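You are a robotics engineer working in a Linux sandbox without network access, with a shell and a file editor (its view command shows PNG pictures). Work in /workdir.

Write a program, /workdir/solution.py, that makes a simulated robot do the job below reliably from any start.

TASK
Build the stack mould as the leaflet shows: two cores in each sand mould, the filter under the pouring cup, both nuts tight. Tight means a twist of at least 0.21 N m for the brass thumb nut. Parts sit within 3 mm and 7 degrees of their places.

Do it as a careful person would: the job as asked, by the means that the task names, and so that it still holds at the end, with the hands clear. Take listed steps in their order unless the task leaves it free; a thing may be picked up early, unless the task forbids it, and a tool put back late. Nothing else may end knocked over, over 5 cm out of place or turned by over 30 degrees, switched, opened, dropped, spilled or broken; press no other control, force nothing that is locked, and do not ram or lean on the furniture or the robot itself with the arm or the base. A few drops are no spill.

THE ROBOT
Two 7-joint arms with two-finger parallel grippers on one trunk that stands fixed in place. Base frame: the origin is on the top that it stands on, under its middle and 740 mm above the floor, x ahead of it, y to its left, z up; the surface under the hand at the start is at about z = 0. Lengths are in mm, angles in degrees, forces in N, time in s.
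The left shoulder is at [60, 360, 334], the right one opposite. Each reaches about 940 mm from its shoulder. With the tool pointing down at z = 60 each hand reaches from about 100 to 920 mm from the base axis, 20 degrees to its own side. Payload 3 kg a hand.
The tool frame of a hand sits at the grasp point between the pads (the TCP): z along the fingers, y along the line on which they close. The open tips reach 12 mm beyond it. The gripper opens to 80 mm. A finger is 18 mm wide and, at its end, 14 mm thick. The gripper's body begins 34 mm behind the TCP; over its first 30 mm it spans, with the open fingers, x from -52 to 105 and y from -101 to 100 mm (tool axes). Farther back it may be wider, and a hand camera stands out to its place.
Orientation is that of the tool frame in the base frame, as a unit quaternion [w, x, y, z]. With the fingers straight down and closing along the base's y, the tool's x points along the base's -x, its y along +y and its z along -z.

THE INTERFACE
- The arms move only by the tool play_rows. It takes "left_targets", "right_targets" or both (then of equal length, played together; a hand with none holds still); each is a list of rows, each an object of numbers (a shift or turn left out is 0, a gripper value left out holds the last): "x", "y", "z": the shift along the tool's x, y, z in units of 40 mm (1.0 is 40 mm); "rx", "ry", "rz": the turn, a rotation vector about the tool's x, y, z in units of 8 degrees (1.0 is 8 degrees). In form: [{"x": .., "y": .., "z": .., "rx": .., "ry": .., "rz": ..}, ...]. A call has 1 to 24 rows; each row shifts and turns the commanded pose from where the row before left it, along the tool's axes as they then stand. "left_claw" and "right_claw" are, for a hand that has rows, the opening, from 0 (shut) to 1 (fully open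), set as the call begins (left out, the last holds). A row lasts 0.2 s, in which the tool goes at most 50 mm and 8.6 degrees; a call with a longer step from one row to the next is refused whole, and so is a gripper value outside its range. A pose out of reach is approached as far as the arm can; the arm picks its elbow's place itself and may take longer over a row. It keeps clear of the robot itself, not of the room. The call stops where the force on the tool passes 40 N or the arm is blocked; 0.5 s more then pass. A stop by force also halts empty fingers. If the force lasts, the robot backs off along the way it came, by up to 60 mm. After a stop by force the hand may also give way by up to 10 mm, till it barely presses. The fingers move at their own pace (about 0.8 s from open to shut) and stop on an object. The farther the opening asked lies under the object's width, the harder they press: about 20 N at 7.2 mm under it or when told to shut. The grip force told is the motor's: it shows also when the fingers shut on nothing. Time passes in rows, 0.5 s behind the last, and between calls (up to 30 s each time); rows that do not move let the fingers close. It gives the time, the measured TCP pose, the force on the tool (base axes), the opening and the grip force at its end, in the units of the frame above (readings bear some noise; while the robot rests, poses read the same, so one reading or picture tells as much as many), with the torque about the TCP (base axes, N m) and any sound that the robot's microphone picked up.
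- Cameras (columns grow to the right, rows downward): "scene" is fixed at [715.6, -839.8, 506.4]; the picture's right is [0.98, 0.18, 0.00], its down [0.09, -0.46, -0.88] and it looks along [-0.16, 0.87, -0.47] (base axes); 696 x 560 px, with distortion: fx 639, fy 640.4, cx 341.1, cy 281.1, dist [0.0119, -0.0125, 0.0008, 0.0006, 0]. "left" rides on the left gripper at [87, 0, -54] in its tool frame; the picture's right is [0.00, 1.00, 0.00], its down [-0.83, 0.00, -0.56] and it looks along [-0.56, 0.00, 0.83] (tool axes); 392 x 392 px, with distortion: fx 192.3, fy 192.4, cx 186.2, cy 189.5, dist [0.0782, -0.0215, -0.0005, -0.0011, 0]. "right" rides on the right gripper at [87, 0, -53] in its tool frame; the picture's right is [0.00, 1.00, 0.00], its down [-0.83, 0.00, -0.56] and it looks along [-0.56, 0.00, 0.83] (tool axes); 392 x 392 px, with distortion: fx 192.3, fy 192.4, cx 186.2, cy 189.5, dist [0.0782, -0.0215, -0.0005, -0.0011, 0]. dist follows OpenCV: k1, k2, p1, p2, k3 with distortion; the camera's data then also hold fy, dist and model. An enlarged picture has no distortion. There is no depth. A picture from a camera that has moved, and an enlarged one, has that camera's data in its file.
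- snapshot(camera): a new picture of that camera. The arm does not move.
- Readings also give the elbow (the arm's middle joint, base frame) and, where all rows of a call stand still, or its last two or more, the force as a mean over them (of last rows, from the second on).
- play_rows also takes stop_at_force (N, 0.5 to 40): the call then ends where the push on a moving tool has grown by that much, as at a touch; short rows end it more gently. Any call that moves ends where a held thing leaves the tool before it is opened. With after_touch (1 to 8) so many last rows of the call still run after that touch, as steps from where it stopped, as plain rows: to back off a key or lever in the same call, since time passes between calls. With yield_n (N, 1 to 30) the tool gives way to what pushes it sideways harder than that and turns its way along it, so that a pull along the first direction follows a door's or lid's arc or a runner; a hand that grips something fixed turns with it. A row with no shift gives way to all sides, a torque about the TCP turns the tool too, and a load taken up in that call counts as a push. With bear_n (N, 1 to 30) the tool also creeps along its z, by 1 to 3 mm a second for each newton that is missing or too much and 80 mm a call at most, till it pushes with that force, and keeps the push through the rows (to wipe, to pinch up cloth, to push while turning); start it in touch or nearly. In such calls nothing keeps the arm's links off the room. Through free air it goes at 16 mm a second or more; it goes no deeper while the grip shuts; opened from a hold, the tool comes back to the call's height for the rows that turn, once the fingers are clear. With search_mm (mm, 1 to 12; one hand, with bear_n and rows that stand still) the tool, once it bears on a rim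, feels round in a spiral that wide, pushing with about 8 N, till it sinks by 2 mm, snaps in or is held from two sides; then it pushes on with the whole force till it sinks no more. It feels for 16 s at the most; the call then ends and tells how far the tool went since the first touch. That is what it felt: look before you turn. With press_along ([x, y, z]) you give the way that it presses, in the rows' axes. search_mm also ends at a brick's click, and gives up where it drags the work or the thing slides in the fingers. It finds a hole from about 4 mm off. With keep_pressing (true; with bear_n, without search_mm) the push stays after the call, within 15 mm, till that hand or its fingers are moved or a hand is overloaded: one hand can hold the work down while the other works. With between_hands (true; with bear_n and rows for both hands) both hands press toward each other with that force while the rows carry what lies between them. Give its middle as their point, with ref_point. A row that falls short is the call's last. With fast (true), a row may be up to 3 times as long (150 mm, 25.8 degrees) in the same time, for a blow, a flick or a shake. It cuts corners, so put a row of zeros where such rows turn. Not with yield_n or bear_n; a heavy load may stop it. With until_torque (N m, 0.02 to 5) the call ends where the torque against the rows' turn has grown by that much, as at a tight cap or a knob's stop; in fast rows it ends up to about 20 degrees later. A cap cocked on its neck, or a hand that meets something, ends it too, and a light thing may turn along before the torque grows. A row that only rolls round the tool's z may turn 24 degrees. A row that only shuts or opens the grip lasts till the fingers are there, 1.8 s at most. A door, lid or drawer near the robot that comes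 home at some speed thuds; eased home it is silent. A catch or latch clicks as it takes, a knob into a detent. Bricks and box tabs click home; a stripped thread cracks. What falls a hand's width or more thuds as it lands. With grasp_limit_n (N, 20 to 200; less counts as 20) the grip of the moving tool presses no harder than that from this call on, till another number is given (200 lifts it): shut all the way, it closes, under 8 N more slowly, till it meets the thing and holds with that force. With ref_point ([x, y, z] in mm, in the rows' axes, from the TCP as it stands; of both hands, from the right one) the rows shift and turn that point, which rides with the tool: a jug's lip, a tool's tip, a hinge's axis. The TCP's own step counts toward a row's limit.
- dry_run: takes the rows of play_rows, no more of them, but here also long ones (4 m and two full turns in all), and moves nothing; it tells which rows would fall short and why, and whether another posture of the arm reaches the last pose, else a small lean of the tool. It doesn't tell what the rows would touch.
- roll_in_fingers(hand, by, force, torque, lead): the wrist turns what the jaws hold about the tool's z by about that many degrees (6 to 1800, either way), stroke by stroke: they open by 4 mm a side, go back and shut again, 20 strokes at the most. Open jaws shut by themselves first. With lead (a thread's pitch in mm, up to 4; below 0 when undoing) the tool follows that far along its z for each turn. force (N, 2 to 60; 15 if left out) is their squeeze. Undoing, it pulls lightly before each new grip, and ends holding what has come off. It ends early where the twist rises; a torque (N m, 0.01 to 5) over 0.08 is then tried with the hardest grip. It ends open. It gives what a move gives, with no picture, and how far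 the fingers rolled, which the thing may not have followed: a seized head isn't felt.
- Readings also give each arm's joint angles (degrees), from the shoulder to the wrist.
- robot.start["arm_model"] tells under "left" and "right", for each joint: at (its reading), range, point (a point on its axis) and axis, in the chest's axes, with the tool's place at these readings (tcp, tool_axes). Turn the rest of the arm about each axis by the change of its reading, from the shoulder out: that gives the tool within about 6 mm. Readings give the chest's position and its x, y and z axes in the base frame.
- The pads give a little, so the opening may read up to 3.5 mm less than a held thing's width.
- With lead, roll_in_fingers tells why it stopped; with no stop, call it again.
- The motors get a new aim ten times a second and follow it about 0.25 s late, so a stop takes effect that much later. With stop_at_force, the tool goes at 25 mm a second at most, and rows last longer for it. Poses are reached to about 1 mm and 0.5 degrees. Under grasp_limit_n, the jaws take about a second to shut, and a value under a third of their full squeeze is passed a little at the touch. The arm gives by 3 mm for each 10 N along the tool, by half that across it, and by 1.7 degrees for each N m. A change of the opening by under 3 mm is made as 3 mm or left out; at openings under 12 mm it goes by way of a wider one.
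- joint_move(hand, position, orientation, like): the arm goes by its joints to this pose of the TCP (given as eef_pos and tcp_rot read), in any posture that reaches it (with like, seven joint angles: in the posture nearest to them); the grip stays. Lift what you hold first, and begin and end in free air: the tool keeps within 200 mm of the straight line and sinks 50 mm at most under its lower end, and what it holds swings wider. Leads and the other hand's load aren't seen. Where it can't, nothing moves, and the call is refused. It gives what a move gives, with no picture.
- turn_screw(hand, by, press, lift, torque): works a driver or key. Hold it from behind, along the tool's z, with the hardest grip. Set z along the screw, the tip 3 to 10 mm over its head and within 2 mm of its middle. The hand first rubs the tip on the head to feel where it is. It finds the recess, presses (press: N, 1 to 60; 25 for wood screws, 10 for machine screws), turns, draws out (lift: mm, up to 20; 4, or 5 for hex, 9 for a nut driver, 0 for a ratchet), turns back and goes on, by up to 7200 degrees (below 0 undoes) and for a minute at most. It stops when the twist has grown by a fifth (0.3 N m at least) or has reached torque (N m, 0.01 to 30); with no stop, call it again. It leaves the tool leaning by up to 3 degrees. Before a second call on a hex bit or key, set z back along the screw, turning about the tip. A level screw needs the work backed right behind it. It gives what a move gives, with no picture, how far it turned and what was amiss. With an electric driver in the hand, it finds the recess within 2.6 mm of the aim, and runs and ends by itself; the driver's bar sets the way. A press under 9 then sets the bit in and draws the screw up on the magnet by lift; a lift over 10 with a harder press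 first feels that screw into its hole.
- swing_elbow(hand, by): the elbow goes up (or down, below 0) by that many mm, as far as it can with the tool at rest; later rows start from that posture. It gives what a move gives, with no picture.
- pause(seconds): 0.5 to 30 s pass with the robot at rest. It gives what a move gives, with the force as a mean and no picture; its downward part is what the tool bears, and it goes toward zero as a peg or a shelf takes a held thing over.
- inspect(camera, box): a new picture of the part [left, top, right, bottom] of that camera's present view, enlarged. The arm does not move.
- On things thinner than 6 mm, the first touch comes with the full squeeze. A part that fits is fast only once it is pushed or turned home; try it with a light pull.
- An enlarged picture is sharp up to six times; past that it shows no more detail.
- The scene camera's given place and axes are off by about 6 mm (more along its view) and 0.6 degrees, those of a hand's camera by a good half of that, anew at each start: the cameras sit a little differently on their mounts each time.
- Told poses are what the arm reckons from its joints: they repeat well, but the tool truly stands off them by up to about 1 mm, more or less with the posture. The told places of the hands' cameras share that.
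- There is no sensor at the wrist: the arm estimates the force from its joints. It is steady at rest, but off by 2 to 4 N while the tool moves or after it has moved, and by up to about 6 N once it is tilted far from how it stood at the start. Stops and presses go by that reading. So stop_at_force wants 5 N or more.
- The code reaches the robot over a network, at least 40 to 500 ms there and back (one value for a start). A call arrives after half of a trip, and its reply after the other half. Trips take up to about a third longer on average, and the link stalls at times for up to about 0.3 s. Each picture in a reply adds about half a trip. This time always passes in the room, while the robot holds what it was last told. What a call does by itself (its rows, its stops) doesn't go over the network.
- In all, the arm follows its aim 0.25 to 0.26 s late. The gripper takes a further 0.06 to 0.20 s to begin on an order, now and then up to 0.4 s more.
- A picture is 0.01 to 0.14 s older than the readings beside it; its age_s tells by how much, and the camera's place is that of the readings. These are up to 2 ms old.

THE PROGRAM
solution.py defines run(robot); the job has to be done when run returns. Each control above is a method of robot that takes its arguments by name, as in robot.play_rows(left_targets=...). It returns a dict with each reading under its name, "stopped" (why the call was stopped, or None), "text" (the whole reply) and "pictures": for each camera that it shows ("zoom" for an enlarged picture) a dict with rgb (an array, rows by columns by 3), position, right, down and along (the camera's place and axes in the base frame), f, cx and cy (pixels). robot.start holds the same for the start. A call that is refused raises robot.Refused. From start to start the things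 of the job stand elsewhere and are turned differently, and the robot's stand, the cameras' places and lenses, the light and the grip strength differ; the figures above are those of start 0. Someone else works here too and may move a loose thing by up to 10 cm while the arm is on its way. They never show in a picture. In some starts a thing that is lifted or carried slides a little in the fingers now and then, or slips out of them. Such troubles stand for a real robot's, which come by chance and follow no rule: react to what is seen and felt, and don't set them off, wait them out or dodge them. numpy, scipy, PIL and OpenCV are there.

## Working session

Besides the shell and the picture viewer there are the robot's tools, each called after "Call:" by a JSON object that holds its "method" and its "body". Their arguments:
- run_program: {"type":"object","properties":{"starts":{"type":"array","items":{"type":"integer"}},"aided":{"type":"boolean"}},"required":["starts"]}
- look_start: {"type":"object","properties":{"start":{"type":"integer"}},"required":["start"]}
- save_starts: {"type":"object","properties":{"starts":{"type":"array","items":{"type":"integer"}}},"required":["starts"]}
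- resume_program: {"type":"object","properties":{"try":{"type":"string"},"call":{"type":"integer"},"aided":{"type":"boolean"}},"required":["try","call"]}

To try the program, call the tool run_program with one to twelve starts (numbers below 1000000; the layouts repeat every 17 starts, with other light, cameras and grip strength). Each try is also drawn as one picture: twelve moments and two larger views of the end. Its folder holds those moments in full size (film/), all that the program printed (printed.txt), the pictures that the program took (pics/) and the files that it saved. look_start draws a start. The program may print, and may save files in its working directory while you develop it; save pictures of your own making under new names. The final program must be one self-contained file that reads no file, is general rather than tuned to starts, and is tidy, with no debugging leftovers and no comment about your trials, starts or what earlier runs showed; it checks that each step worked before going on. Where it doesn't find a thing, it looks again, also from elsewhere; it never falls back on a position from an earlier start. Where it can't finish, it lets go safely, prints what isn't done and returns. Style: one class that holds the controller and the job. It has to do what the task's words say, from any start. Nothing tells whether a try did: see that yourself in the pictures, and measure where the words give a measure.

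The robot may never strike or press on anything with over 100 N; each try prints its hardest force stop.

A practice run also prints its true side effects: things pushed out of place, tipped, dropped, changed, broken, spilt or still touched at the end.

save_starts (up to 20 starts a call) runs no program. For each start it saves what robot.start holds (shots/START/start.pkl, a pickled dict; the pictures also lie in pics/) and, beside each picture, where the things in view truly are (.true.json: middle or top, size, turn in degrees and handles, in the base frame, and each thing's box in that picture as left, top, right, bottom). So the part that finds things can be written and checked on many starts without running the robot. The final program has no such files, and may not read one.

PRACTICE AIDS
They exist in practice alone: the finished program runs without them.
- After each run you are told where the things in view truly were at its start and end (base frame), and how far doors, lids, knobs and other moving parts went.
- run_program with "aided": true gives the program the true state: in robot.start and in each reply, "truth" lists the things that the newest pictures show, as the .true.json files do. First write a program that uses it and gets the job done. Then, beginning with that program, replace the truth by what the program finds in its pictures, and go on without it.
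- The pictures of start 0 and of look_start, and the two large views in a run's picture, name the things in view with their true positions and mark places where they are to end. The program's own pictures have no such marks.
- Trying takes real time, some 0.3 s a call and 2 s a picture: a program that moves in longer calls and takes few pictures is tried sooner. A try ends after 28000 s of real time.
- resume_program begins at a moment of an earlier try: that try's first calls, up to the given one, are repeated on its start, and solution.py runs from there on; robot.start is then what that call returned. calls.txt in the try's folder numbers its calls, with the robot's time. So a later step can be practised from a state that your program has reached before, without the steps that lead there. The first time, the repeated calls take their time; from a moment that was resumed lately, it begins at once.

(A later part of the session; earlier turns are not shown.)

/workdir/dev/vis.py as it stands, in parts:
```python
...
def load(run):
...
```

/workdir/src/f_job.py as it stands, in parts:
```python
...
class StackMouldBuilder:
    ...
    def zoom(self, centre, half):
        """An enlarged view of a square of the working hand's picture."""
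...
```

Call:
{"method": "run_program", "body": {"starts": [152,153,154,155,156,157,158,159,160,161,162,163]}}

```text
start 152: the program ran to its end; ended at 1472 s after 666 calls; force stops 0; side effects: none; picture: runs/049_start152/film.png
truly, at the start (base frame, mm): mould stack base middle [525.0, 57.0, 97.0], turned -178.0 degrees; sand mould middle [451.0, -292.0, 24.0], turned -8.0 degrees; white core middle [626.0, -363.0, 8.0], turned -166.0 degrees; white core middle [639.0, -201.0, 22.0], turned -161.0 degrees; sand mould middle [424.0, -186.0, 24.0], turned -4.0 degrees; white core middle [572.0, -213.0, 22.0], turned -20.0 degrees; white core middle [584.0, -344.0, 8.0], turned 2.0 degrees; sand mould middle [465.0, -102.0, 24.0], turned -180.0 degrees; white core middle [656.0, -106.0, 22.0], turned -133.0 degrees; white core middle [676.0, -145.0, 22.0], turned 141.0 degrees; sand mould middle [443.0, 270.0, 24.0], turned -179.0 degrees; white core middle [595.0, -100.0, 22.0], turned 90.0 degrees; white core middle [652.0, -45.0, 12.0], turned 170.0 degrees; brown cover mould middle [442.0, 358.0, 22.0], turned -179.0 degrees; foam filter middle [571.0, 158.0, 9.0], turned -154.0 degrees; blue clamp plate middle [440.0, 446.0, 24.0], turned -179.0 degrees
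truly, at the end (base frame, mm): mould stack base middle [525.0, 57.0, 97.0], turned -178.0 degrees; sand mould middle [525.0, 58.0, 115.0], turned 2.0 degrees; sand mould middle [525.0, 56.0, 87.0], turned 2.0 degrees; sand mould middle [525.0, 58.0, 31.0], turned -178.0 degrees; white core middle [488.0, 55.0, 71.0], turned -162.0 degrees; white core middle [562.0, 57.0, 71.0], turned 143.0 degrees; sand mould middle [525.0, 56.0, 59.0], turned -178.0 degrees; white core middle [488.0, 56.0, 43.0], turned 90.0 degrees; white core middle [562.0, 58.0, 43.0], turned -90.0 degrees; brown cover mould middle [525.0, 57.0, 141.0], turned -178.0 degrees; foam filter middle [525.0, 56.0, 156.0], turned -165.0 degrees; blue clamp plate middle [525.0, 57.0, 157.0], turned -179.0 degrees; spacer collar middle [449.0, 54.0, 167.0], turned 94.0 degrees; spacer collar middle [599.0, 59.0, 167.0], turned -97.0 degrees; pouring cup middle [526.0, 56.0, 179.0], turned 30.0 degrees; brass thumb nut middle [450.0, 55.0, 180.0], turned -8.0 degrees
The stack mould is built.

start 153: the program ran to its end; ended at 1539 s after 734 calls; force stops 0; side effects: none; picture: runs/049_start153/film.png
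truly, at the start (base frame, mm): mould stack base middle [474.0, 46.0, 97.0], turned -101.0 degrees; sand mould middle [465.0, -328.0, 24.0], turned -180.0 degrees; white core middle [541.0, -387.0, 12.0], turned -53.0 degrees; white core middle [402.0, -389.0, 12.0], turned 56.0 degrees; sand mould middle [465.0, -240.0, 24.0], turned -180.0 degrees; white core middle [638.0, -383.0, 12.0], turned -55.0 degrees; white core middle [612.0, -288.0, 22.0], turned -148.0 degrees; sand mould middle [465.0, -152.0, 24.0], turned -180.0 degrees; white core middle [595.0, -210.0, 22.0], turned 90.0 degrees; white core middle [677.0, -260.0, 22.0], turned -73.0 degrees; sand mould middle [465.0, 232.0, 24.0], turned -180.0 degrees; white core middle [703.0, -166.0, 8.0], turned 92.0 degrees; white core middle [617.0, -146.0, 22.0], turned 127.0 degrees; brown cover mould middle [465.0, 320.0, 22.0], turned -180.0 degrees; foam filter middle [602.0, 178.0, 16.0], turned 100.0 degrees; blue clamp plate middle [465.0, 408.0, 24.0], turned -180.0 degrees
truly, at the end (base frame, mm): mould stack base middle [473.0, 46.0, 97.0], turned -101.0 degrees; sand mould middle [474.0, 45.0, 115.0], turned -101.0 degrees; sand mould middle [473.0, 46.0, 87.0], turned -101.0 degrees; sand mould middle [474.0, 46.0, 59.0], turned -101.0 degrees; sand mould middle [474.0, 47.0, 31.0], turned 79.0 degrees; white core middle [467.0, 10.0, 127.0], turned 109.0 degrees; brown cover mould middle [474.0, 45.0, 141.0], turned 79.0 degrees; foam filter middle [474.0, 46.0, 156.0], turned 13.0 degrees; blue clamp plate middle [474.0, 47.0, 157.0], turned 79.0 degrees; spacer collar middle [488.0, 120.0, 167.0], turned 153.0 degrees; spacer collar middle [459.0, -28.0, 167.0], turned -13.0 degrees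; pouring cup middle [474.0, 46.0, 179.0], turned -130.0 degrees; brass thumb nut middle [487.0, 120.0, 180.0], turned -91.0 degrees; brass thumb nut middle [459.0, -27.0, 180.0], turned -55.0 degrees; folded orange t-shirt middle [235.0, 624.0, 29.0], turned 91.0 degrees; mould clamp board middle [520.0, 320.0, 10.0], turned 90.0 degrees
Trying again: no core is found that can be gripped
The stack mould is built.

start 154: the program ran to its end; ended at 1627 s after 804 calls; force stops 0; side effects: none; picture: runs/049_start154/film.png
truly, at the start (base frame, mm): mould stack base middle [414.0, 74.0, 97.0], turned 126.0 degrees; sand mould middle [124.0, -153.0, 24.0], turned 168.0 degrees; white core middle [210.0, -278.0, 8.0], turned 134.0 degrees; white core middle [322.0, -272.0, 22.0], turned -170.0 degrees; sand mould middle [265.0, -110.0, 24.0], turned 135.0 degrees; white core middle [284.0, -219.0, 22.0], turned 110.0 degrees; white core middle [267.0, -317.0, 12.0], turned -63.0 degrees; sand mould middle [309.0, -13.0, 24.0], turned -50.0 degrees; white core middle [429.0, -163.0, 22.0], turned -92.0 degrees; white core middle [449.0, -221.0, 22.0], turned -26.0 degrees; sand mould middle [599.0, 224.0, 24.0], turned 135.0 degrees; white core middle [497.0, -210.0, 8.0], turned -134.0 degrees; white core middle [392.0, -299.0, 12.0], turned 110.0 degrees; brown cover mould middle [661.0, 286.0, 22.0], turned 135.0 degrees; foam filter middle [585.0, 53.0, 9.0], turned 63.0 degrees; blue clamp plate middle [723.0, 349.0, 24.0], turned 135.0 degrees
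truly, at the end (base frame, mm): mould stack base middle [414.0, 74.0, 97.0], turned 126.0 degrees; sand mould middle [415.0, 74.0, 115.0], turned -54.0 degrees; sand mould middle [415.0, 74.0, 59.0], turned 126.0 degrees; sand mould middle [415.0, 74.0, 31.0], turned -54.0 degrees; sand mould middle [414.0, 75.0, 87.0], turned 126.0 degrees; brown cover mould middle [414.0, 74.0, 141.0], turned 126.0 degrees; foam filter middle [414.0, 74.0, 156.0], turned 58.0 degrees; blue clamp plate middle [414.0, 74.0, 157.0], turned 125.0 degrees; spacer collar middle [458.0, 13.0, 167.0], turned 45.0 degrees; spacer collar middle [370.0, 135.0, 167.0], turned 8.0 degrees; pouring cup middle [414.0, 74.0, 179.0], turned 44.0 degrees; brass thumb nut middle [458.0, 13.0, 180.0], turned 60.0 degrees; brass thumb nut middle [370.0, 135.0, 180.0], turned -105.0 degrees; stack mould leaflet middle [313.0, 357.0, 133.0], turned 50.0 degrees
Trying again: the arm does not get there
The stack mould is built.

start 155: the program ran to its end; ended at 1664 s after 828 calls; force stops 0; side effects: none; picture: runs/049_start155/film.png
truly, at the start (base frame, mm): mould stack base middle [447.0, 91.0, 97.0], turned 108.0 degrees; sand mould middle [429.0, -333.0, 23.0], turned 49.0 degrees; white core middle [593.0, -305.0, 22.0], turned 163.0 degrees; white core middle [610.0, -203.0, 22.0], turned 147.0 degrees; sand mould middle [465.0, -190.0, 24.0], turned 180.0 degrees; white core middle [577.0, -347.0, 12.0], turned -15.0 degrees; white core middle [647.0, -220.0, 22.0], turned 90.0 degrees; sand mould middle [465.0, -102.0, 24.0], turned 180.0 degrees; white core middle [698.0, -244.0, 8.0], turned 89.0 degrees; white core middle [580.0, -117.0, 22.0], turned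 -12.0 degrees; sand mould middle [465.0, 282.0, 24.0], turned 180.0 degrees; white core middle [692.0, -58.0, 8.0], turned -93.0 degrees; white core middle [701.0, -114.0, 8.0], turned -88.0 degrees; brown cover mould middle [465.0, 370.0, 22.0], turned 180.0 degrees; foam filter middle [605.0, 149.0, 9.0], turned -164.0 degrees; blue clamp plate middle [465.0, 458.0, 24.0], turned 180.0 degrees
truly, at the end (base frame, mm): mould stack base middle [447.0, 91.0, 97.0], turned 108.0 degrees; sand mould middle [446.0, 91.0, 115.0], turned 108.0 degrees; sand mould middle [447.0, 91.0, 87.0], turned 109.0 degrees; sand mould middle [447.0, 90.0, 59.0], turned -72.0 degrees; sand mould middle [447.0, 91.0, 31.0], turned -72.0 degrees; white core middle [458.0, 55.0, 99.0], turned 89.0 degrees; white core middle [458.0, 55.0, 127.0], turned -136.0 degrees; brown cover mould middle [447.0, 91.0, 141.0], turned 108.0 degrees; foam filter middle [447.0, 91.0, 156.0], turned -164.0 degrees; blue clamp plate middle [447.0, 92.0, 157.0], turned 108.0 degrees; spacer collar middle [423.0, 163.0, 167.0], turned -10.0 degrees; spacer collar middle [470.0, 20.0, 167.0], turned -65.0 degrees; pouring cup middle [447.0, 92.0, 179.0], turned 93.0 degrees; brass thumb nut middle [423.0, 162.0, 180.0], turned 26.0 degrees; brass thumb nut middle [470.0, 20.0, 180.0], turned -83.0 degrees; mould clamp board middle [520.0, 370.0, 10.0], turned 90.0 degrees
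Trying again: the mould is not in the fingers
Trying again: the cup is not in the fingers
The stack mould is built.

start 156: the program ran to its end; ended at 1265 s after 667 calls; force stops 0; side effects: none; picture: runs/049_start156/film.png
truly, at the start (base frame, mm): mould stack base middle [451.0, 49.0, 97.0], turned 162.0 degrees; sand mould middle [440.0, -352.0, 24.0], turned 166.0 degrees; white core middle [627.0, -320.0, 22.0], turned 146.0 degrees; white core middle [626.0, -242.0, 22.0], turned 174.0 degrees; sand mould middle [465.0, -240.0, 24.0], turned -180.0 degrees; white core middle [636.0, -282.0, 22.0], turned -67.0 degrees; white core middle [587.0, -405.0, 12.0], turned -54.0 degrees; sand mould middle [422.0, -151.0, 24.0], turned -166.0 degrees; white core middle [595.0, -210.0, 22.0], turned 90.0 degrees; white core middle [671.0, -269.0, 22.0], turned -115.0 degrees; sand mould middle [455.0, 221.0, 24.0], turned -177.0 degrees; white core middle [650.0, -93.0, 12.0], turned -6.0 degrees; white core middle [641.0, -132.0, 22.0], turned 38.0 degrees; brown cover mould middle [450.0, 309.0, 22.0], turned -177.0 degrees; foam filter middle [585.0, 215.0, 19.0], turned 93.0 degrees; blue clamp plate middle [446.0, 396.0, 24.0], turned -177.0 degrees
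truly, at the end (base frame, mm): mould stack base middle [451.0, 49.0, 97.0], turned 162.0 degrees; sand mould middle [451.0, 49.0, 115.0], turned 162.0 degrees; sand mould middle [452.0, 49.0, 87.0], turned 162.0 degrees; sand mould middle [451.0, 50.0, 59.0], turned 163.0 degrees; sand mould middle [451.0, 49.0, 31.0], turned 162.0 degrees; white core middle [416.0, 60.0, 43.0], turned -24.0 degrees; brown cover mould middle [450.0, 49.0, 141.0], turned 162.0 degrees; foam filter middle [450.0, 49.0, 156.0], turned 111.0 degrees; blue clamp plate middle [451.0, 49.0, 157.0], turned 162.0 degrees; spacer collar middle [522.0, 27.0, 167.0], turned 98.0 degrees; spacer collar middle [380.0, 72.0, 167.0], turned 134.0 degrees; pouring cup middle [450.0, 49.0, 179.0], turned 36.0 degrees; brass thumb nut middle [523.0, 27.0, 180.0], turned 91.0 degrees; brass thumb nut middle [380.0, 72.0, 180.0], turned -171.0 degrees; folded orange t-shirt middle [235.0, 624.0, 29.0], turned 91.0 degrees; mould clamp board middle [505.0, 311.0, 10.0], turned 93.0 degrees
Trying again: the collar is not where it was
The stack mould is built.

start 157: the program ran to its end; ended at 1728 s after 790 calls; force stops 0; side effects: none; picture: runs/049_start157/film.png
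truly, at the start (base frame, mm): mould stack base middle [537.0, 88.0, 97.0], turned -150.0 degrees; sand mould middle [434.0, -292.0, 24.0], turned -168.0 degrees; white core middle [607.0, -263.0, 22.0], turned 63.0 degrees; white core middle [641.0, -253.0, 22.0], turned 131.0 degrees; sand mould middle [465.0, -190.0, 24.0], turned -180.0 degrees; white core middle [583.0, -337.0, 12.0], turned 59.0 degrees; white core middle [640.0, -203.0, 22.0], turned -19.0 degrees; sand mould middle [465.0, -102.0, 24.0], turned -180.0 degrees; white core middle [592.0, -111.0, 22.0], turned 61.0 degrees; white core middle [581.0, -156.0, 22.0], turned -125.0 degrees; sand mould middle [465.0, 282.0, 24.0], turned 180.0 degrees; white core middle [694.0, -206.0, 8.0], turned 88.0 degrees; white core middle [637.0, -77.0, 22.0], turned 120.0 degrees; brown cover mould middle [444.0, 371.0, 22.0], turned 5.0 degrees; foam filter middle [595.0, 270.0, 19.0], turned 90.0 degrees; blue clamp plate middle [465.0, 458.0, 24.0], turned 180.0 degrees
truly, at the end (base frame, mm): mould stack base middle [537.0, 88.0, 97.0], turned -150.0 degrees; sand mould middle [537.0, 87.0, 115.0], turned -150.0 degrees; sand mould middle [537.0, 89.0, 87.0], turned -150.0 degrees; sand mould middle [537.0, 89.0, 31.0], turned -150.0 degrees; sand mould middle [537.0, 88.0, 59.0], turned -150.0 degrees; brown cover mould middle [537.0, 88.0, 141.0], turned 30.0 degrees; foam filter middle [537.0, 87.0, 156.0], turned 89.0 degrees; blue clamp plate middle [536.0, 87.0, 157.0], turned -150.0 degrees; spacer collar middle [602.0, 125.0, 167.0], turned 51.0 degrees; spacer collar middle [472.0, 50.0, 167.0], turned 92.0 degrees; pouring cup middle [537.0, 87.0, 179.0], turned 86.0 degrees; brass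 thumb nut middle [472.0, 51.0, 180.0], turned 89.0 degrees; brass thumb nut middle [602.0, 125.0, 180.0], turned -35.0 degrees; mould clamp board middle [520.0, 370.0, 10.0], turned 90.0 degrees; folded orange t-shirt middle [235.0, 674.0, 29.0], turned 91.0 degrees; orange work t-shirt middle [566.0, 701.0, 50.0], its own corners (two of the hem, then the upper outer ends) [[467.0, 744.0, 6.0], [500.0, 726.0, 5.0], [470.0, 661.0, 34.0], [470.0, 676.0, 8.0]], the middle of its top edge [625.0, 680.0, 82.0], 13% lying open
Trying again: the collar is not in the fingers
The stack mould is built.

start 158: the program ran to its end; ended at 1390 s after 690 calls; force stops 0; side effects: none; picture: runs/049_start158/film.png
truly, at the start (base frame, mm): mould stack base middle [486.0, 46.0, 97.0], turned 142.0 degrees; sand mould middle [207.0, -161.0, 24.0], turned 135.0 degrees; white core middle [330.0, -254.0, 22.0], turned -35.0 degrees; white core middle [393.0, -223.0, 22.0], turned -41.0 degrees; sand mould middle [269.0, -99.0, 24.0], turned 135.0 degrees; white core middle [204.0, -281.0, 12.0], turned -81.0 degrees; white core middle [265.0, -322.0, 12.0], turned 71.0 degrees; sand mould middle [331.0, -36.0, 24.0], turned 135.0 degrees; white core middle [361.0, -307.0, 22.0], turned -120.0 degrees; white core middle [456.0, -205.0, 22.0], turned 74.0 degrees; sand mould middle [584.0, 232.0, 24.0], turned 134.0 degrees; white core middle [470.0, -114.0, 22.0], turned 164.0 degrees; white core middle [410.0, -308.0, 8.0], turned -142.0 degrees; brown cover mould middle [648.0, 293.0, 22.0], turned 134.0 degrees; foam filter middle [597.0, 127.0, 9.0], turned -172.0 degrees; blue clamp plate middle [711.0, 354.0, 24.0], turned 134.0 degrees
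truly, at the end (base frame, mm): mould stack base middle [486.0, 46.0, 97.0], turned 142.0 degrees; sand mould middle [485.0, 47.0, 115.0], turned 142.0 degrees; sand mould middle [487.0, 47.0, 87.0], turned 142.0 degrees; sand mould middle [486.0, 47.0, 31.0], turned 143.0 degrees; sand mould middle [487.0, 47.0, 59.0], turned 143.0 degrees; white core middle [515.0, 24.0, 43.0], turned 169.0 degrees; brown cover mould middle [486.0, 46.0, 141.0], turned 142.0 degrees; foam filter middle [486.0, 46.0, 156.0], turned 138.0 degrees; blue clamp plate middle [486.0, 47.0, 157.0], turned 143.0 degrees; spacer collar middle [426.0, 92.0, 167.0], turned -61.0 degrees; spacer collar middle [545.0, 1.0, 167.0], turned 2.0 degrees; pouring cup middle [486.0, 47.0, 179.0], turned -127.0 degrees; brass thumb nut middle [545.0, 1.0, 180.0], turned 42.0 degrees; brass thumb nut middle [426.0, 92.0, 180.0], turned 60.0 degrees; stack mould leaflet middle [204.0, 217.0, 133.0], turned 54.0 degrees
Trying again: the mould is not in the fingers
The stack mould is built.

start 159: the program ran to its end; ended at 1223 s after 613 calls; force stops 0; side effects: none; picture: runs/049_start159/film.png
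truly, at the start (base frame, mm): mould stack base middle [502.0, 25.0, 97.0], turned 93.0 degrees; sand mould middle [465.0, -328.0, 24.0], turned 180.0 degrees; white core middle [458.0, -402.0, 12.0], turned -91.0 degrees; white core middle [590.0, -242.0, 22.0], turned 106.0 degrees; sand mould middle [465.0, -240.0, 24.0], turned 180.0 degrees; white core middle [530.0, -396.0, 12.0], turned 154.0 degrees; white core middle [636.0, -401.0, 12.0], turned -60.0 degrees; sand mould middle [465.0, -152.0, 24.0], turned 180.0 degrees; white core middle [675.0, -269.0, 22.0], turned -180.0 degrees; white core middle [663.0, -362.0, 22.0], turned -3.0 degrees; sand mould middle [465.0, 232.0, 24.0], turned 180.0 degrees; white core middle [662.0, -88.0, 8.0], turned -1.0 degrees; white core middle [613.0, -121.0, 22.0], turned 42.0 degrees; brown cover mould middle [465.0, 320.0, 22.0], turned 180.0 degrees; foam filter middle [402.0, -7.0, 9.0], turned -31.0 degrees; blue clamp plate middle [465.0, 408.0, 24.0], turned 180.0 degrees
truly, at the end (base frame, mm): mould stack base middle [502.0, 25.0, 97.0], turned 93.0 degrees; sand mould middle [502.0, 26.0, 115.0], turned -86.0 degrees; sand mould middle [502.0, 25.0, 87.0], turned -87.0 degrees; sand mould middle [502.0, 25.0, 31.0], turned -87.0 degrees; sand mould middle [502.0, 25.0, 59.0], turned 94.0 degrees; white core middle [500.0, 63.0, 127.0], turned 18.0 degrees; brown cover mould middle [502.0, 25.0, 141.0], turned 93.0 degrees; foam filter middle [502.0, 25.0, 156.0], turned -70.0 degrees; blue clamp plate middle [502.0, 26.0, 157.0], turned 93.0 degrees; spacer collar middle [506.0, -50.0, 167.0], turned 91.0 degrees; spacer collar middle [497.0, 100.0, 167.0], turned 102.0 degrees; pouring cup middle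 [503.0, 26.0, 179.0], turned 88.0 degrees; brass thumb nut middle [506.0, -50.0, 180.0], turned 42.0 degrees; brass thumb nut middle [497.0, 100.0, 180.0], turned 77.0 degrees; orange work t-shirt middle [566.0, 651.0, 50.0], its own corners (two of the hem, then the upper outer ends) [[467.0, 694.0, 6.0], [500.0, 676.0, 5.0], [470.0, 611.0, 34.0], [470.0, 626.0, 8.0]], the middle of its top edge [625.0, 630.0, 82.0], 13% lying open; folded orange t-shirt middle [235.0, 624.0, 29.0], turned 91.0 degrees
The stack mould is built.

start 160: the program ran to its end; ended at 1427 s after 616 calls; force stops 0; side effects: none; picture: runs/049_start160/film.png
truly, at the start (base frame, mm): mould stack base middle [453.0, 66.0, 97.0], turned -12.0 degrees; sand mould middle [465.0, -278.0, 24.0], turned -180.0 degrees; white core middle [604.0, -223.0, 22.0], turned 91.0 degrees; white core middle [589.0, -268.0, 22.0], turned 29.0 degrees; sand mould middle [465.0, -190.0, 24.0], turned -180.0 degrees; white core middle [613.0, -321.0, 22.0], turned -120.0 degrees; white core middle [574.0, -337.0, 12.0], turned 48.0 degrees; sand mould middle [465.0, -102.0, 24.0], turned -180.0 degrees; white core middle [609.0, -169.0, 22.0], turned -155.0 degrees; white core middle [644.0, -110.0, 22.0], turned 94.0 degrees; sand mould middle [465.0, 282.0, 24.0], turned 180.0 degrees; white core middle [653.0, -71.0, 22.0], turned 113.0 degrees; white core middle [689.0, -115.0, 12.0], turned -147.0 degrees; brown cover mould middle [465.0, 370.0, 22.0], turned 180.0 degrees; foam filter middle [595.0, 270.0, 19.0], turned 90.0 degrees; blue clamp plate middle [465.0, 458.0, 24.0], turned 180.0 degrees
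truly, at the end (base frame, mm): mould stack base middle [453.0, 66.0, 97.0], turned -12.0 degrees; sand mould middle [453.0, 66.0, 115.0], turned 168.0 degrees; sand mould middle [453.0, 66.0, 87.0], turned 168.0 degrees; sand mould middle [453.0, 66.0, 31.0], turned 168.0 degrees; sand mould middle [453.0, 66.0, 59.0], turned 168.0 degrees; white core middle [417.0, 74.0, 43.0], turned 94.0 degrees; brown cover mould middle [453.0, 66.0, 141.0], turned 168.0 degrees; foam filter middle [453.0, 66.0, 156.0], turned 108.0 degrees; blue clamp plate middle [452.0, 66.0, 157.0], turned 168.0 degrees; spacer collar middle [526.0, 51.0, 167.0], turned 83.0 degrees; spacer collar middle [379.0, 82.0, 167.0], turned 42.0 degrees; pouring cup middle [453.0, 66.0, 179.0], turned 90.0 degrees; brass thumb nut middle [526.0, 51.0, 180.0], turned 51.0 degrees; brass thumb nut middle [379.0, 82.0, 180.0], turned 9.0 degrees; mould clamp board middle [520.0, 370.0, 10.0], turned 90.0 degrees; folded orange t-shirt middle [235.0, 674.0, 29.0], turned 91.0 degrees
The stack mould is built.

start 161: the program ran to its end; ended at 1605 s after 814 calls; force stops 0; side effects: none; picture: runs/049_start161/film.png
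truly, at the start (base frame, mm): mould stack base middle [430.0, 53.0, 97.0], turned 174.0 degrees; sand mould middle [472.0, -354.0, 22.0], turned -58.0 degrees; white core middle [637.0, -345.0, 12.0], turned -131.0 degrees; white core middle [598.0, -298.0, 22.0], turned -180.0 degrees; sand mould middle [465.0, -190.0, 24.0], turned 180.0 degrees; white core middle [618.0, -265.0, 22.0], turned 147.0 degrees; white core middle [633.0, -194.0, 22.0], turned 120.0 degrees; sand mould middle [483.0, -104.0, 24.0], turned 5.0 degrees; white core middle [638.0, -127.0, 22.0], turned -23.0 degrees; white core middle [647.0, -160.0, 22.0], turned 90.0 degrees; sand mould middle [491.0, 276.0, 24.0], turned -174.0 degrees; white core middle [714.0, -280.0, 8.0], turned -90.0 degrees; white core middle [623.0, -78.0, 22.0], turned 178.0 degrees; brown cover mould middle [465.0, 370.0, 22.0], turned 180.0 degrees; foam filter middle [580.0, 185.0, 9.0], turned 74.0 degrees; blue clamp plate middle [465.0, 458.0, 24.0], turned 180.0 degrees
truly, at the end (base frame, mm): mould stack base middle [430.0, 53.0, 97.0], turned 174.0 degrees; sand mould middle [431.0, 53.0, 115.0], turned -6.0 degrees; sand mould middle [430.0, 53.0, 87.0], turned 174.0 degrees; sand mould middle [429.0, 53.0, 31.0], turned -6.0 degrees; white core middle [466.0, 49.0, 43.0], turned -19.0 degrees; sand mould middle [429.0, 52.0, 59.0], turned 174.0 degrees; white core middle [392.0, 57.0, 43.0], turned -180.0 degrees; brown cover mould middle [429.0, 53.0, 141.0], turned 174.0 degrees; foam filter middle [430.0, 52.0, 156.0], turned 73.0 degrees; blue clamp plate middle [429.0, 52.0, 157.0], turned 174.0 degrees; spacer collar middle [504.0, 45.0, 167.0], turned 91.0 degrees; spacer collar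 middle [355.0, 60.0, 167.0], turned -24.0 degrees; pouring cup middle [429.0, 52.0, 179.0], turned -81.0 degrees; brass thumb nut middle [504.0, 45.0, 180.0], turned -61.0 degrees; brass thumb nut middle [355.0, 60.0, 180.0], turned -9.0 degrees; mould clamp board middle [520.0, 370.0, 10.0], turned 90.0 degrees
Trying again: the core is not where it was
The stack mould is built.

start 162: the program ran to its end; ended at 1309 s after 674 calls; force stops 0; side effects: none; picture: runs/049_start162/film.png
truly, at the start (base frame, mm): mould stack base middle [463.0, 124.0, 97.0], turned 157.0 degrees; sand mould middle [203.0, -172.0, 24.0], turned 135.0 degrees; white core middle [252.0, -328.0, 12.0], turned -10.0 degrees; white core middle [269.0, -275.0, 22.0], turned 139.0 degrees; sand mould middle [265.0, -110.0, 24.0], turned 135.0 degrees; white core middle [174.0, -254.0, 8.0], turned -44.0 degrees; white core middle [364.0, -209.0, 22.0], turned 144.0 degrees; sand mould middle [327.0, -47.0, 24.0], turned 135.0 degrees; white core middle [309.0, -330.0, 22.0], turned 102.0 degrees; white core middle [439.0, -228.0, 22.0], turned 79.0 degrees; sand mould middle [599.0, 224.0, 24.0], turned 135.0 degrees; white core middle [397.0, -313.0, 8.0], turned 57.0 degrees; white core middle [486.0, -162.0, 22.0], turned 101.0 degrees; brown cover mould middle [661.0, 286.0, 22.0], turned 135.0 degrees; foam filter middle [682.0, 124.0, 19.0], turned 45.0 degrees; blue clamp plate middle [723.0, 348.0, 24.0], turned 135.0 degrees
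truly, at the end (base frame, mm): mould stack base middle [463.0, 124.0, 97.0], turned 157.0 degrees; sand mould middle [463.0, 125.0, 115.0], turned 157.0 degrees; sand mould middle [463.0, 123.0, 87.0], turned 157.0 degrees; sand mould middle [462.0, 124.0, 59.0], turned 157.0 degrees; sand mould middle [462.0, 124.0, 31.0], turned 157.0 degrees; brown cover mould middle [462.0, 123.0, 141.0], turned 157.0 degrees; foam filter middle [462.0, 124.0, 156.0], turned 3.0 degrees; blue clamp plate middle [462.0, 125.0, 157.0], turned 157.0 degrees; spacer collar middle [532.0, 95.0, 167.0], turned 47.0 degrees; spacer collar middle [394.0, 153.0, 167.0], turned 9.0 degrees; pouring cup middle [463.0, 124.0, 179.0], turned 45.0 degrees; brass thumb nut middle [532.0, 94.0, 180.0], turned 49.0 degrees; brass thumb nut middle [394.0, 154.0, 180.0], turned -92.0 degrees; stack mould leaflet middle [180.0, 229.0, 133.0], turned 43.0 degrees
The stack mould is built.

start 163: the program ran to its end; ended at 1541 s after 734 calls; force stops 0; side effects: none; picture: runs/049_start163/film.png
truly, at the start (base frame, mm): mould stack base middle [436.0, 94.0, 97.0], turned -89.0 degrees; sand mould middle [467.0, -334.0, 23.0], turned 121.0 degrees; white core middle [614.0, -306.0, 22.0], turned -29.0 degrees; white core middle [646.0, -350.0, 12.0], turned 91.0 degrees; sand mould middle [465.0, -190.0, 24.0], turned 180.0 degrees; white core middle [649.0, -317.0, 22.0], turned 113.0 degrees; white core middle [648.0, -278.0, 22.0], turned -160.0 degrees; sand mould middle [465.0, -102.0, 24.0], turned 180.0 degrees; white core middle [651.0, -245.0, 22.0], turned 176.0 degrees; white core middle [604.0, -165.0, 22.0], turned 29.0 degrees; sand mould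 middle [465.0, 282.0, 24.0], turned 180.0 degrees; white core middle [714.0, -255.0, 8.0], turned 89.0 degrees; white core middle [622.0, -45.0, 12.0], turned 80.0 degrees; brown cover mould middle [465.0, 370.0, 22.0], turned 180.0 degrees; foam filter middle [595.0, 270.0, 19.0], turned 90.0 degrees; blue clamp plate middle [465.0, 458.0, 24.0], turned 180.0 degrees
truly, at the end (base frame, mm): mould stack base middle [436.0, 94.0, 97.0], turned -90.0 degrees; sand mould middle [435.0, 94.0, 115.0], turned 90.0 degrees; sand mould middle [436.0, 94.0, 87.0], turned 91.0 degrees; sand mould middle [436.0, 94.0, 59.0], turned -90.0 degrees; white core middle [435.0, 57.0, 43.0], turned 29.0 degrees; sand mould middle [435.0, 94.0, 31.0], turned 91.0 degrees; white core middle [435.0, 131.0, 127.0], turned 75.0 degrees; white core middle [435.0, 131.0, 43.0], turned 80.0 degrees; brown cover mould middle [435.0, 94.0, 141.0], turned 90.0 degrees; foam filter middle [436.0, 94.0, 156.0], turned 91.0 degrees; blue clamp plate middle [436.0, 95.0, 157.0], turned 91.0 degrees; spacer collar middle [436.0, 19.0, 167.0], turned 89.0 degrees; spacer collar middle [435.0, 169.0, 167.0], turned 61.0 degrees; pouring cup middle [436.0, 95.0, 179.0], turned 91.0 degrees; brass thumb nut middle [436.0, 19.0, 180.0], turned 88.0 degrees; brass thumb nut middle [435.0, 169.0, 180.0], turned -74.0 degrees
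Trying again: no core is found that can be gripped
The stack mould is built.
```

```bash
cd /workdir; cmp solution.py dev/final_049.py && echo same; ls runs/049_start152 runs/049_start152/film; ls runs/049_start152/pics | wc -l; ls runs/049_start152/pics | head -8; head -5 runs/049_start152/calls.txt; grep -n "roll_in" runs/049_start152/calls.txt | cut -c1-260; cat runs/049_start152/pics/$(ls runs/049_start152/pics | grep json | tail -1)
```

```text
same
runs/049_start152:
calls.txt
film
film.png
pics
printed.txt
solution.py

runs/049_start152/film:
00_0s.png
01_48s.png
02_116s.png
03_170s.png
04_242s.png
05_340s.png
06_423s.png
07_580s.png
08_820s.png
09_1022s.png
10_1269s.png
11_1472s.png
372
000_left.json
000_left.png
000_right.json
000_right.png
000_scene.json
000_scene.png
005_zoom.json
005_zoom.png
1 1.0 s play_rows
2 2.9 s play_rows
3 6.1 s play_rows
4 6.3 s inspect
5 6.6 s inspect
588:588 1022.0 s roll_in_fingers
590:590 1065.7 s roll_in_fingers
592:592 1116.3 s roll_in_fingers
594:594 1145.8 s roll_in_fingers
619:619 1225.8 s roll_in_fingers
621:621 1268.8 s roll_in_fingers
623:623 1311.3 s roll_in_fingers
625:625 1348.6 s roll_in_fingers
635:635 1415.9 s roll_in_fingers
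{"position": [480.8, 129.6, 292.9], "right": [0.8552, 0.5184, -0.0003], "down": [0.4293, -0.7077, 0.5611], "along": [0.2907, -0.4799, -0.8277], "f": 565.8, "cx": 212.7, "cy": 162.5, "age_s": 0.035}
```

View /workdir/runs/049_start152/film.png

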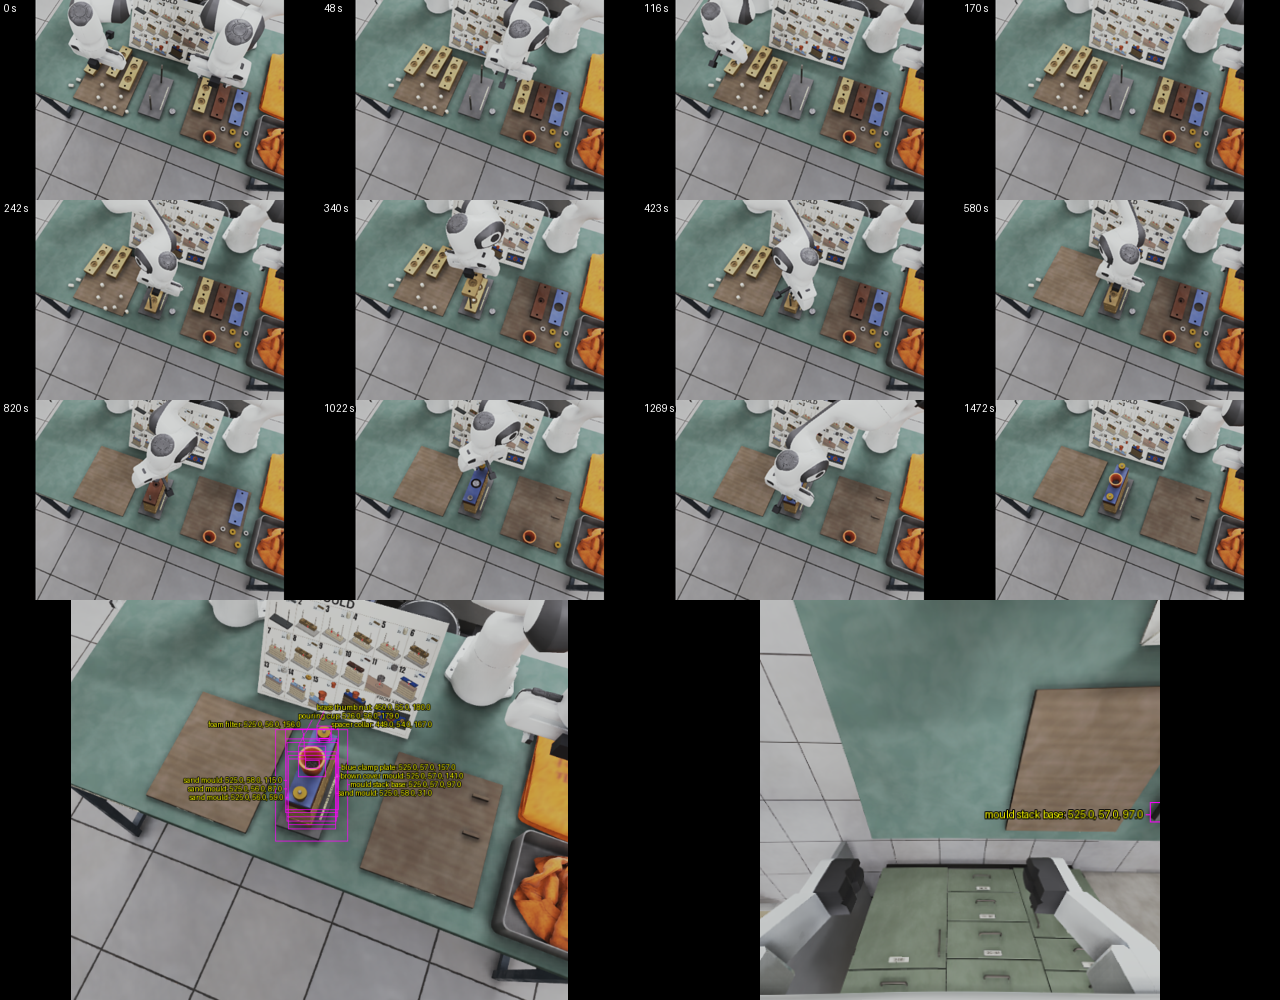

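```bash
cd /workdir && ls -ld --time-style=full-iso runs/049_start1*/calls.txt | awk '{print $7,$9}' | cut -c1-8,19- | tr '\n' ' '; echo; cat > dev/t_final.py <<'EOF'
import glob,json,sys,numpy as np,cv2
BASE={152:(525,57,-178),153:(473,46,-101),154:(414,74,126),155:(447,91,108),156:(451,49,162),157:(537,88,-150),158:(486,46,142),159:(502,25,93),160:(453,66,-12),161:(430,53,174),162:(463,124,157),163:(436,94,-90)}
def proj(j,P):
    d=P-np.array(j['position']); z=d@j['along']
    return np.c_[d@j['right']/z*j['f']+j['cx'],d@j['down']/z*j['f']+j['cy']],z
rows=[]
for s,(x,y,a) in BASE.items():
    d=f'runs/049_start{s}'; u=np.array([np.cos(np.radians(a)),np.sin(np.radians(a)),0])
    J=[(f,json.load(open(f)),cv2.imread(f[:-4]+'png')) for f in sorted(glob.glob(d+'/pics/*zoom.json'))]
    row=[]
    for k in range(4):
        P=np.array([(x,y,55+28*k)+u*t for t in (-37,37)]); best=(-1,)
        for f,j,im in J:
            px,z=proj(j,P)
            if z.min()<60 or px.min()<8 or px.max()>len(im)-9 or j['f']/z.mean()<0.9: continue
            w=[]
            for p,zz in zip(px,z):
                r=max(2,int(3.5*j['f']/zz)); q=im[max(int(p[1])-r,0):int(p[1])+r+1,max(int(p[0])-r,0):int(p[0])+r+1].reshape(-1,3).astype(float)
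                w.append(np.mean((q.min(1)>135)&(q.min(1)/q.max(1).clip(1)>0.74)))
            mid,zm=proj(j,np.array([(x,y,45+28*k)+u*t+np.cross((0,0,1),u)*v for t in (-10,10) for v in (-22,22)]))
            q=np.array([im[int(np.clip(p[1],0,len(im)-1)),int(np.clip(p[0],0,len(im)-1))] for p in mid],float)
            sc=min(w)+0.5*np.mean((q[:,0]<0.72*q[:,2])&(q[:,1]>0.7*q[:,2]))+0.01*j['f']/z.mean()
            if sc>best[0]: best=(sc,f,j,im,px,z)
        sc,f,j,im,px,z=best; im=im.copy()
        for p,zz in zip(px,z): cv2.circle(im,tuple(map(int,p)),int(11*j['f']/zz),(0,0,255),1)
        c=px.mean(0); h=70*j['f']/z.mean(); S=160/(2*h)
        im=cv2.warpAffine(im,np.array([[S,0,80-S*c[0]],[0,S,80-S*c[1]]]),(160,160),flags=cv2.INTER_AREA)
        cv2.putText(im,f"{s} L{k+1} #{f.split('/')[-1][:3]}",(2,12),0,0.42,(255,255,255),1); row.append(im)
    rows.append(np.hstack(row))
    L=[l.split() for l in open(d+'/calls.txt')]
    print(s,'roll call durations',[(int(b[0]),round(float(b[1])-float(a[1]))) for a,b in zip(L,L[1:]) if b[3]=='roll_in_fingers'])
cv2.imwrite('/tmp/m.png',np.vstack([np.hstack(rows[i:i+2]) for i in range(0,12,2)]))
EOF
python dev/t_final.py
```

```text
00:00:00 runs/049_start152/calls.txt 00:00:00 runs/049_start153/calls.txt 00:00:00 runs/049_start154/calls.txt 00:00:00 runs/049_start155/calls.txt 00:00:00 runs/049_start156/calls.txt 00:00:00 runs/049_start157/calls.txt 00:00:00 runs/049_start158/calls.txt 00:00:00 runs/049_start159/calls.txt 00:00:00 runs/049_start160/calls.txt 00:00:00 runs/049_start161/calls.txt 00:00:00 runs/049_start162/calls.txt 00:00:00 runs/049_start163/calls.txt 
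152 roll call durations [(588, 41), (590, 42), (592, 50), (594, 28), (619, 41), (621, 42), (623, 41), (625, 36), (635, 54)]
153 roll call durations [(656, 42), (658, 42), (660, 50), (662, 29), (687, 42), (689, 51), (691, 41), (693, 37), (704, 16)]
154 roll call durations [(698, 42), (700, 42), (702, 51), (704, 28), (760, 40), (762, 50), (764, 41), (766, 36), (776, 13)]
155 roll call durations [(699, 40), (701, 41), (703, 49), (705, 28), (732, 41), (734, 41), (736, 49), (738, 28), (748, 59), (750, 24)]
156 roll call durations [(587, 40), (589, 40), (591, 49), (593, 36), (620, 40), (622, 42), (624, 50), (626, 28), (636, 16)]
157 roll call durations [(700, 42), (702, 51), (704, 42), (706, 38), (746, 40), (748, 40), (750, 49), (752, 28), (762, 15)]
158 roll call durations [(596, 41), (598, 50), (600, 42), (602, 38), (643, 39), (645, 49), (647, 41), (649, 45), (659, 15)]
159 roll call durations [(535, 40), (537, 42), (539, 41), (541, 37), (566, 42), (568, 42), (570, 42), (572, 37), (583, 40)]
160 roll call durations [(540, 40), (542, 42), (544, 41), (546, 37), (571, 40), (573, 41), (575, 49), (577, 28), (587, 15)]
161 roll call durations [(721, 43), (723, 41), (725, 50), (727, 28), (768, 41), (770, 51), (772, 41), (774, 40), (784, 35)]
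162 roll call durations [(583, 40), (585, 40), (587, 39), (589, 35), (630, 40), (632, 49), (634, 41), (636, 44), (646, 17)]
163 roll call durations [(639, 40), (641, 49), (643, 40), (645, 61), (647, 57), (649, 33), (690, 41), (692, 48), (694, 41), (696, 38), (706, 73)]
```

View /tmp/m.png

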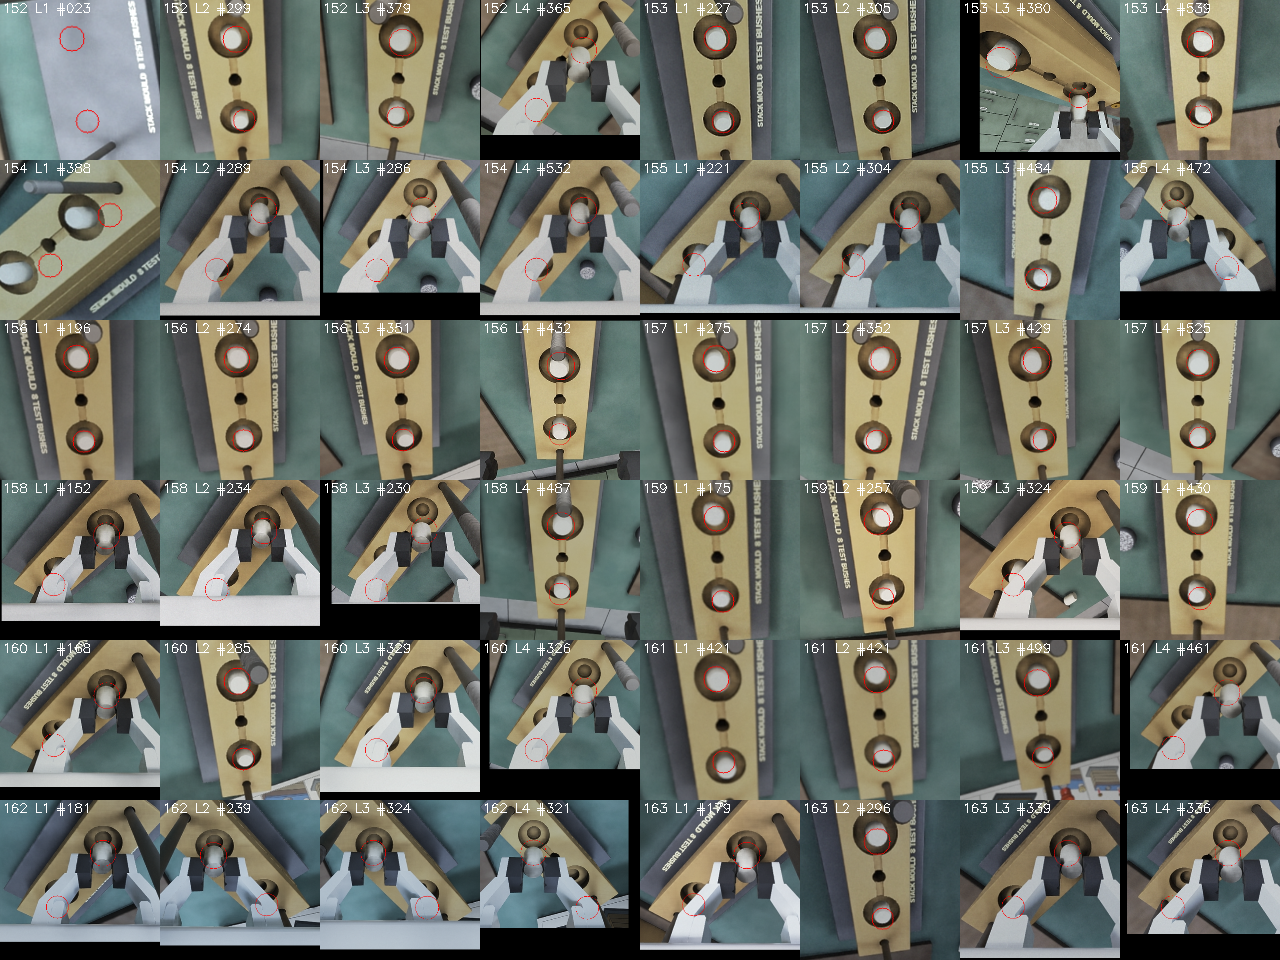

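```bash
cd /workdir && cat > dev/t_final2.py <<'EOF'
exec(open('dev/t_final.py').read().split('rows=[]')[0])
rows=[]
for s,(x,y,a) in BASE.items():
    d=f'runs/049_start{s}'
    J=[(int(f.split('/')[-1][:3]),f,json.load(open(f))) for f in sorted(glob.glob(d+'/pics/*zoom.json'))]
    row=[]
    for (n,f,j),(m,g,k) in zip(J,J[1:]):
        dz=np.array(j['position'])-k['position']
        if m-n==2 and abs(dz[2]-50)<3 and np.hypot(*dz[:2])<4:
            im=cv2.imread(f[:-4]+'png'); px,z=proj(j,np.array([(x,y,50+22*min(len(row),4))])); c=px[0]; h=75*j['f']/z[0]; S=150/(2*h)
            im=cv2.warpAffine(im,np.array([[S,0,75-S*c[0]],[0,S,75-S*c[1]]]),(150,150),flags=cv2.INTER_AREA)
            cv2.putText(im,f"{s} #{n}",(2,12),0,0.45,(255,255,255),1); row.append(im)
    row=(row[1:9]+[np.zeros((150,150,3),np.uint8)]*8)[:8]
    rows.append(np.hstack(row))
cv2.imwrite('/tmp/m.png',np.vstack(rows[:6])); cv2.imwrite('/tmp/m2.png',np.vstack(rows[6:]))
EOF
python dev/t_final2.py
for r in runs/039* runs/043*; do echo "$r: $(awk '/^STEP 20/{f=1} /^STEP 21/{f=0} f' $r/printed.txt | grep -E "roll_in|confirm|seated" | sed -E 's/.*roll_in_fingers (-?[0-9]+) .*\] ([-0-9.]+) ([0-9]+) (None|the twist).*/ROLL(\2deg,\3 strokes,\4)/; s/.*true \[[^]]*\] ([-0-9.]+) .*/yaw\1/; s/^ +(confirm|seated).*/-/' | tr '\n' ' ')"; done | cut -c1-220
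```

```text
runs/039_start119: - - ROLL(39.0deg,2 strokes,the twist) - 
runs/039_start120: - - ROLL(56.0deg,2 strokes,the twist) - 
runs/039_start121: - - ROLL(155.0deg,5 strokes,the twist) - 
runs/039_start122: - - ROLL(436.0deg,4 strokes,None) ROLL(495.0deg,7 strokes,the twist) - 
runs/039_start124: - - ROLL(139.0deg,3 strokes,the twist) - 
runs/039_start126: 
runs/039_start127: - - ROLL(362.0deg,5 strokes,the twist) - 
runs/039_start128: 
runs/039_start130: - - ROLL(1.0deg,2 strokes,the twist) - 
runs/039_start131: - - ROLL(22.0deg,2 strokes,the twist) - 
runs/039_start132: - - ROLL(55.0deg,2 strokes,the twist) - 
runs/039_start133: 
runs/043_start136: - - ROLL(38.0deg,2 strokes,the twist) - 
runs/043_start137: - - ROLL(309.0deg,7 strokes,the twist) - 
runs/043_start138: - - ROLL(21.0deg,2 strokes,the twist) - 
runs/043_start140: - - ROLL(11.0deg,2 strokes,the twist) - 
runs/043_start141: - - ROLL(129.0deg,3 strokes,the twist) - 
runs/043_start143: - - ROLL(100.0deg,3 strokes,the twist) - 
runs/043_start144: - - ROLL(143.0deg,3 strokes,the twist) - 
runs/043_start145: - - ROLL(11.0deg,2 strokes,the twist) - 
runs/043_start146: - - ROLL(38.0deg,2 strokes,the twist) - 
runs/043_start149: - - ROLL(307.0deg,4 strokes,the twist) - 
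runs/043_start150: 
runs/043_start151: - - ROLL(21.0deg,2 strokes,the twist) - 
```

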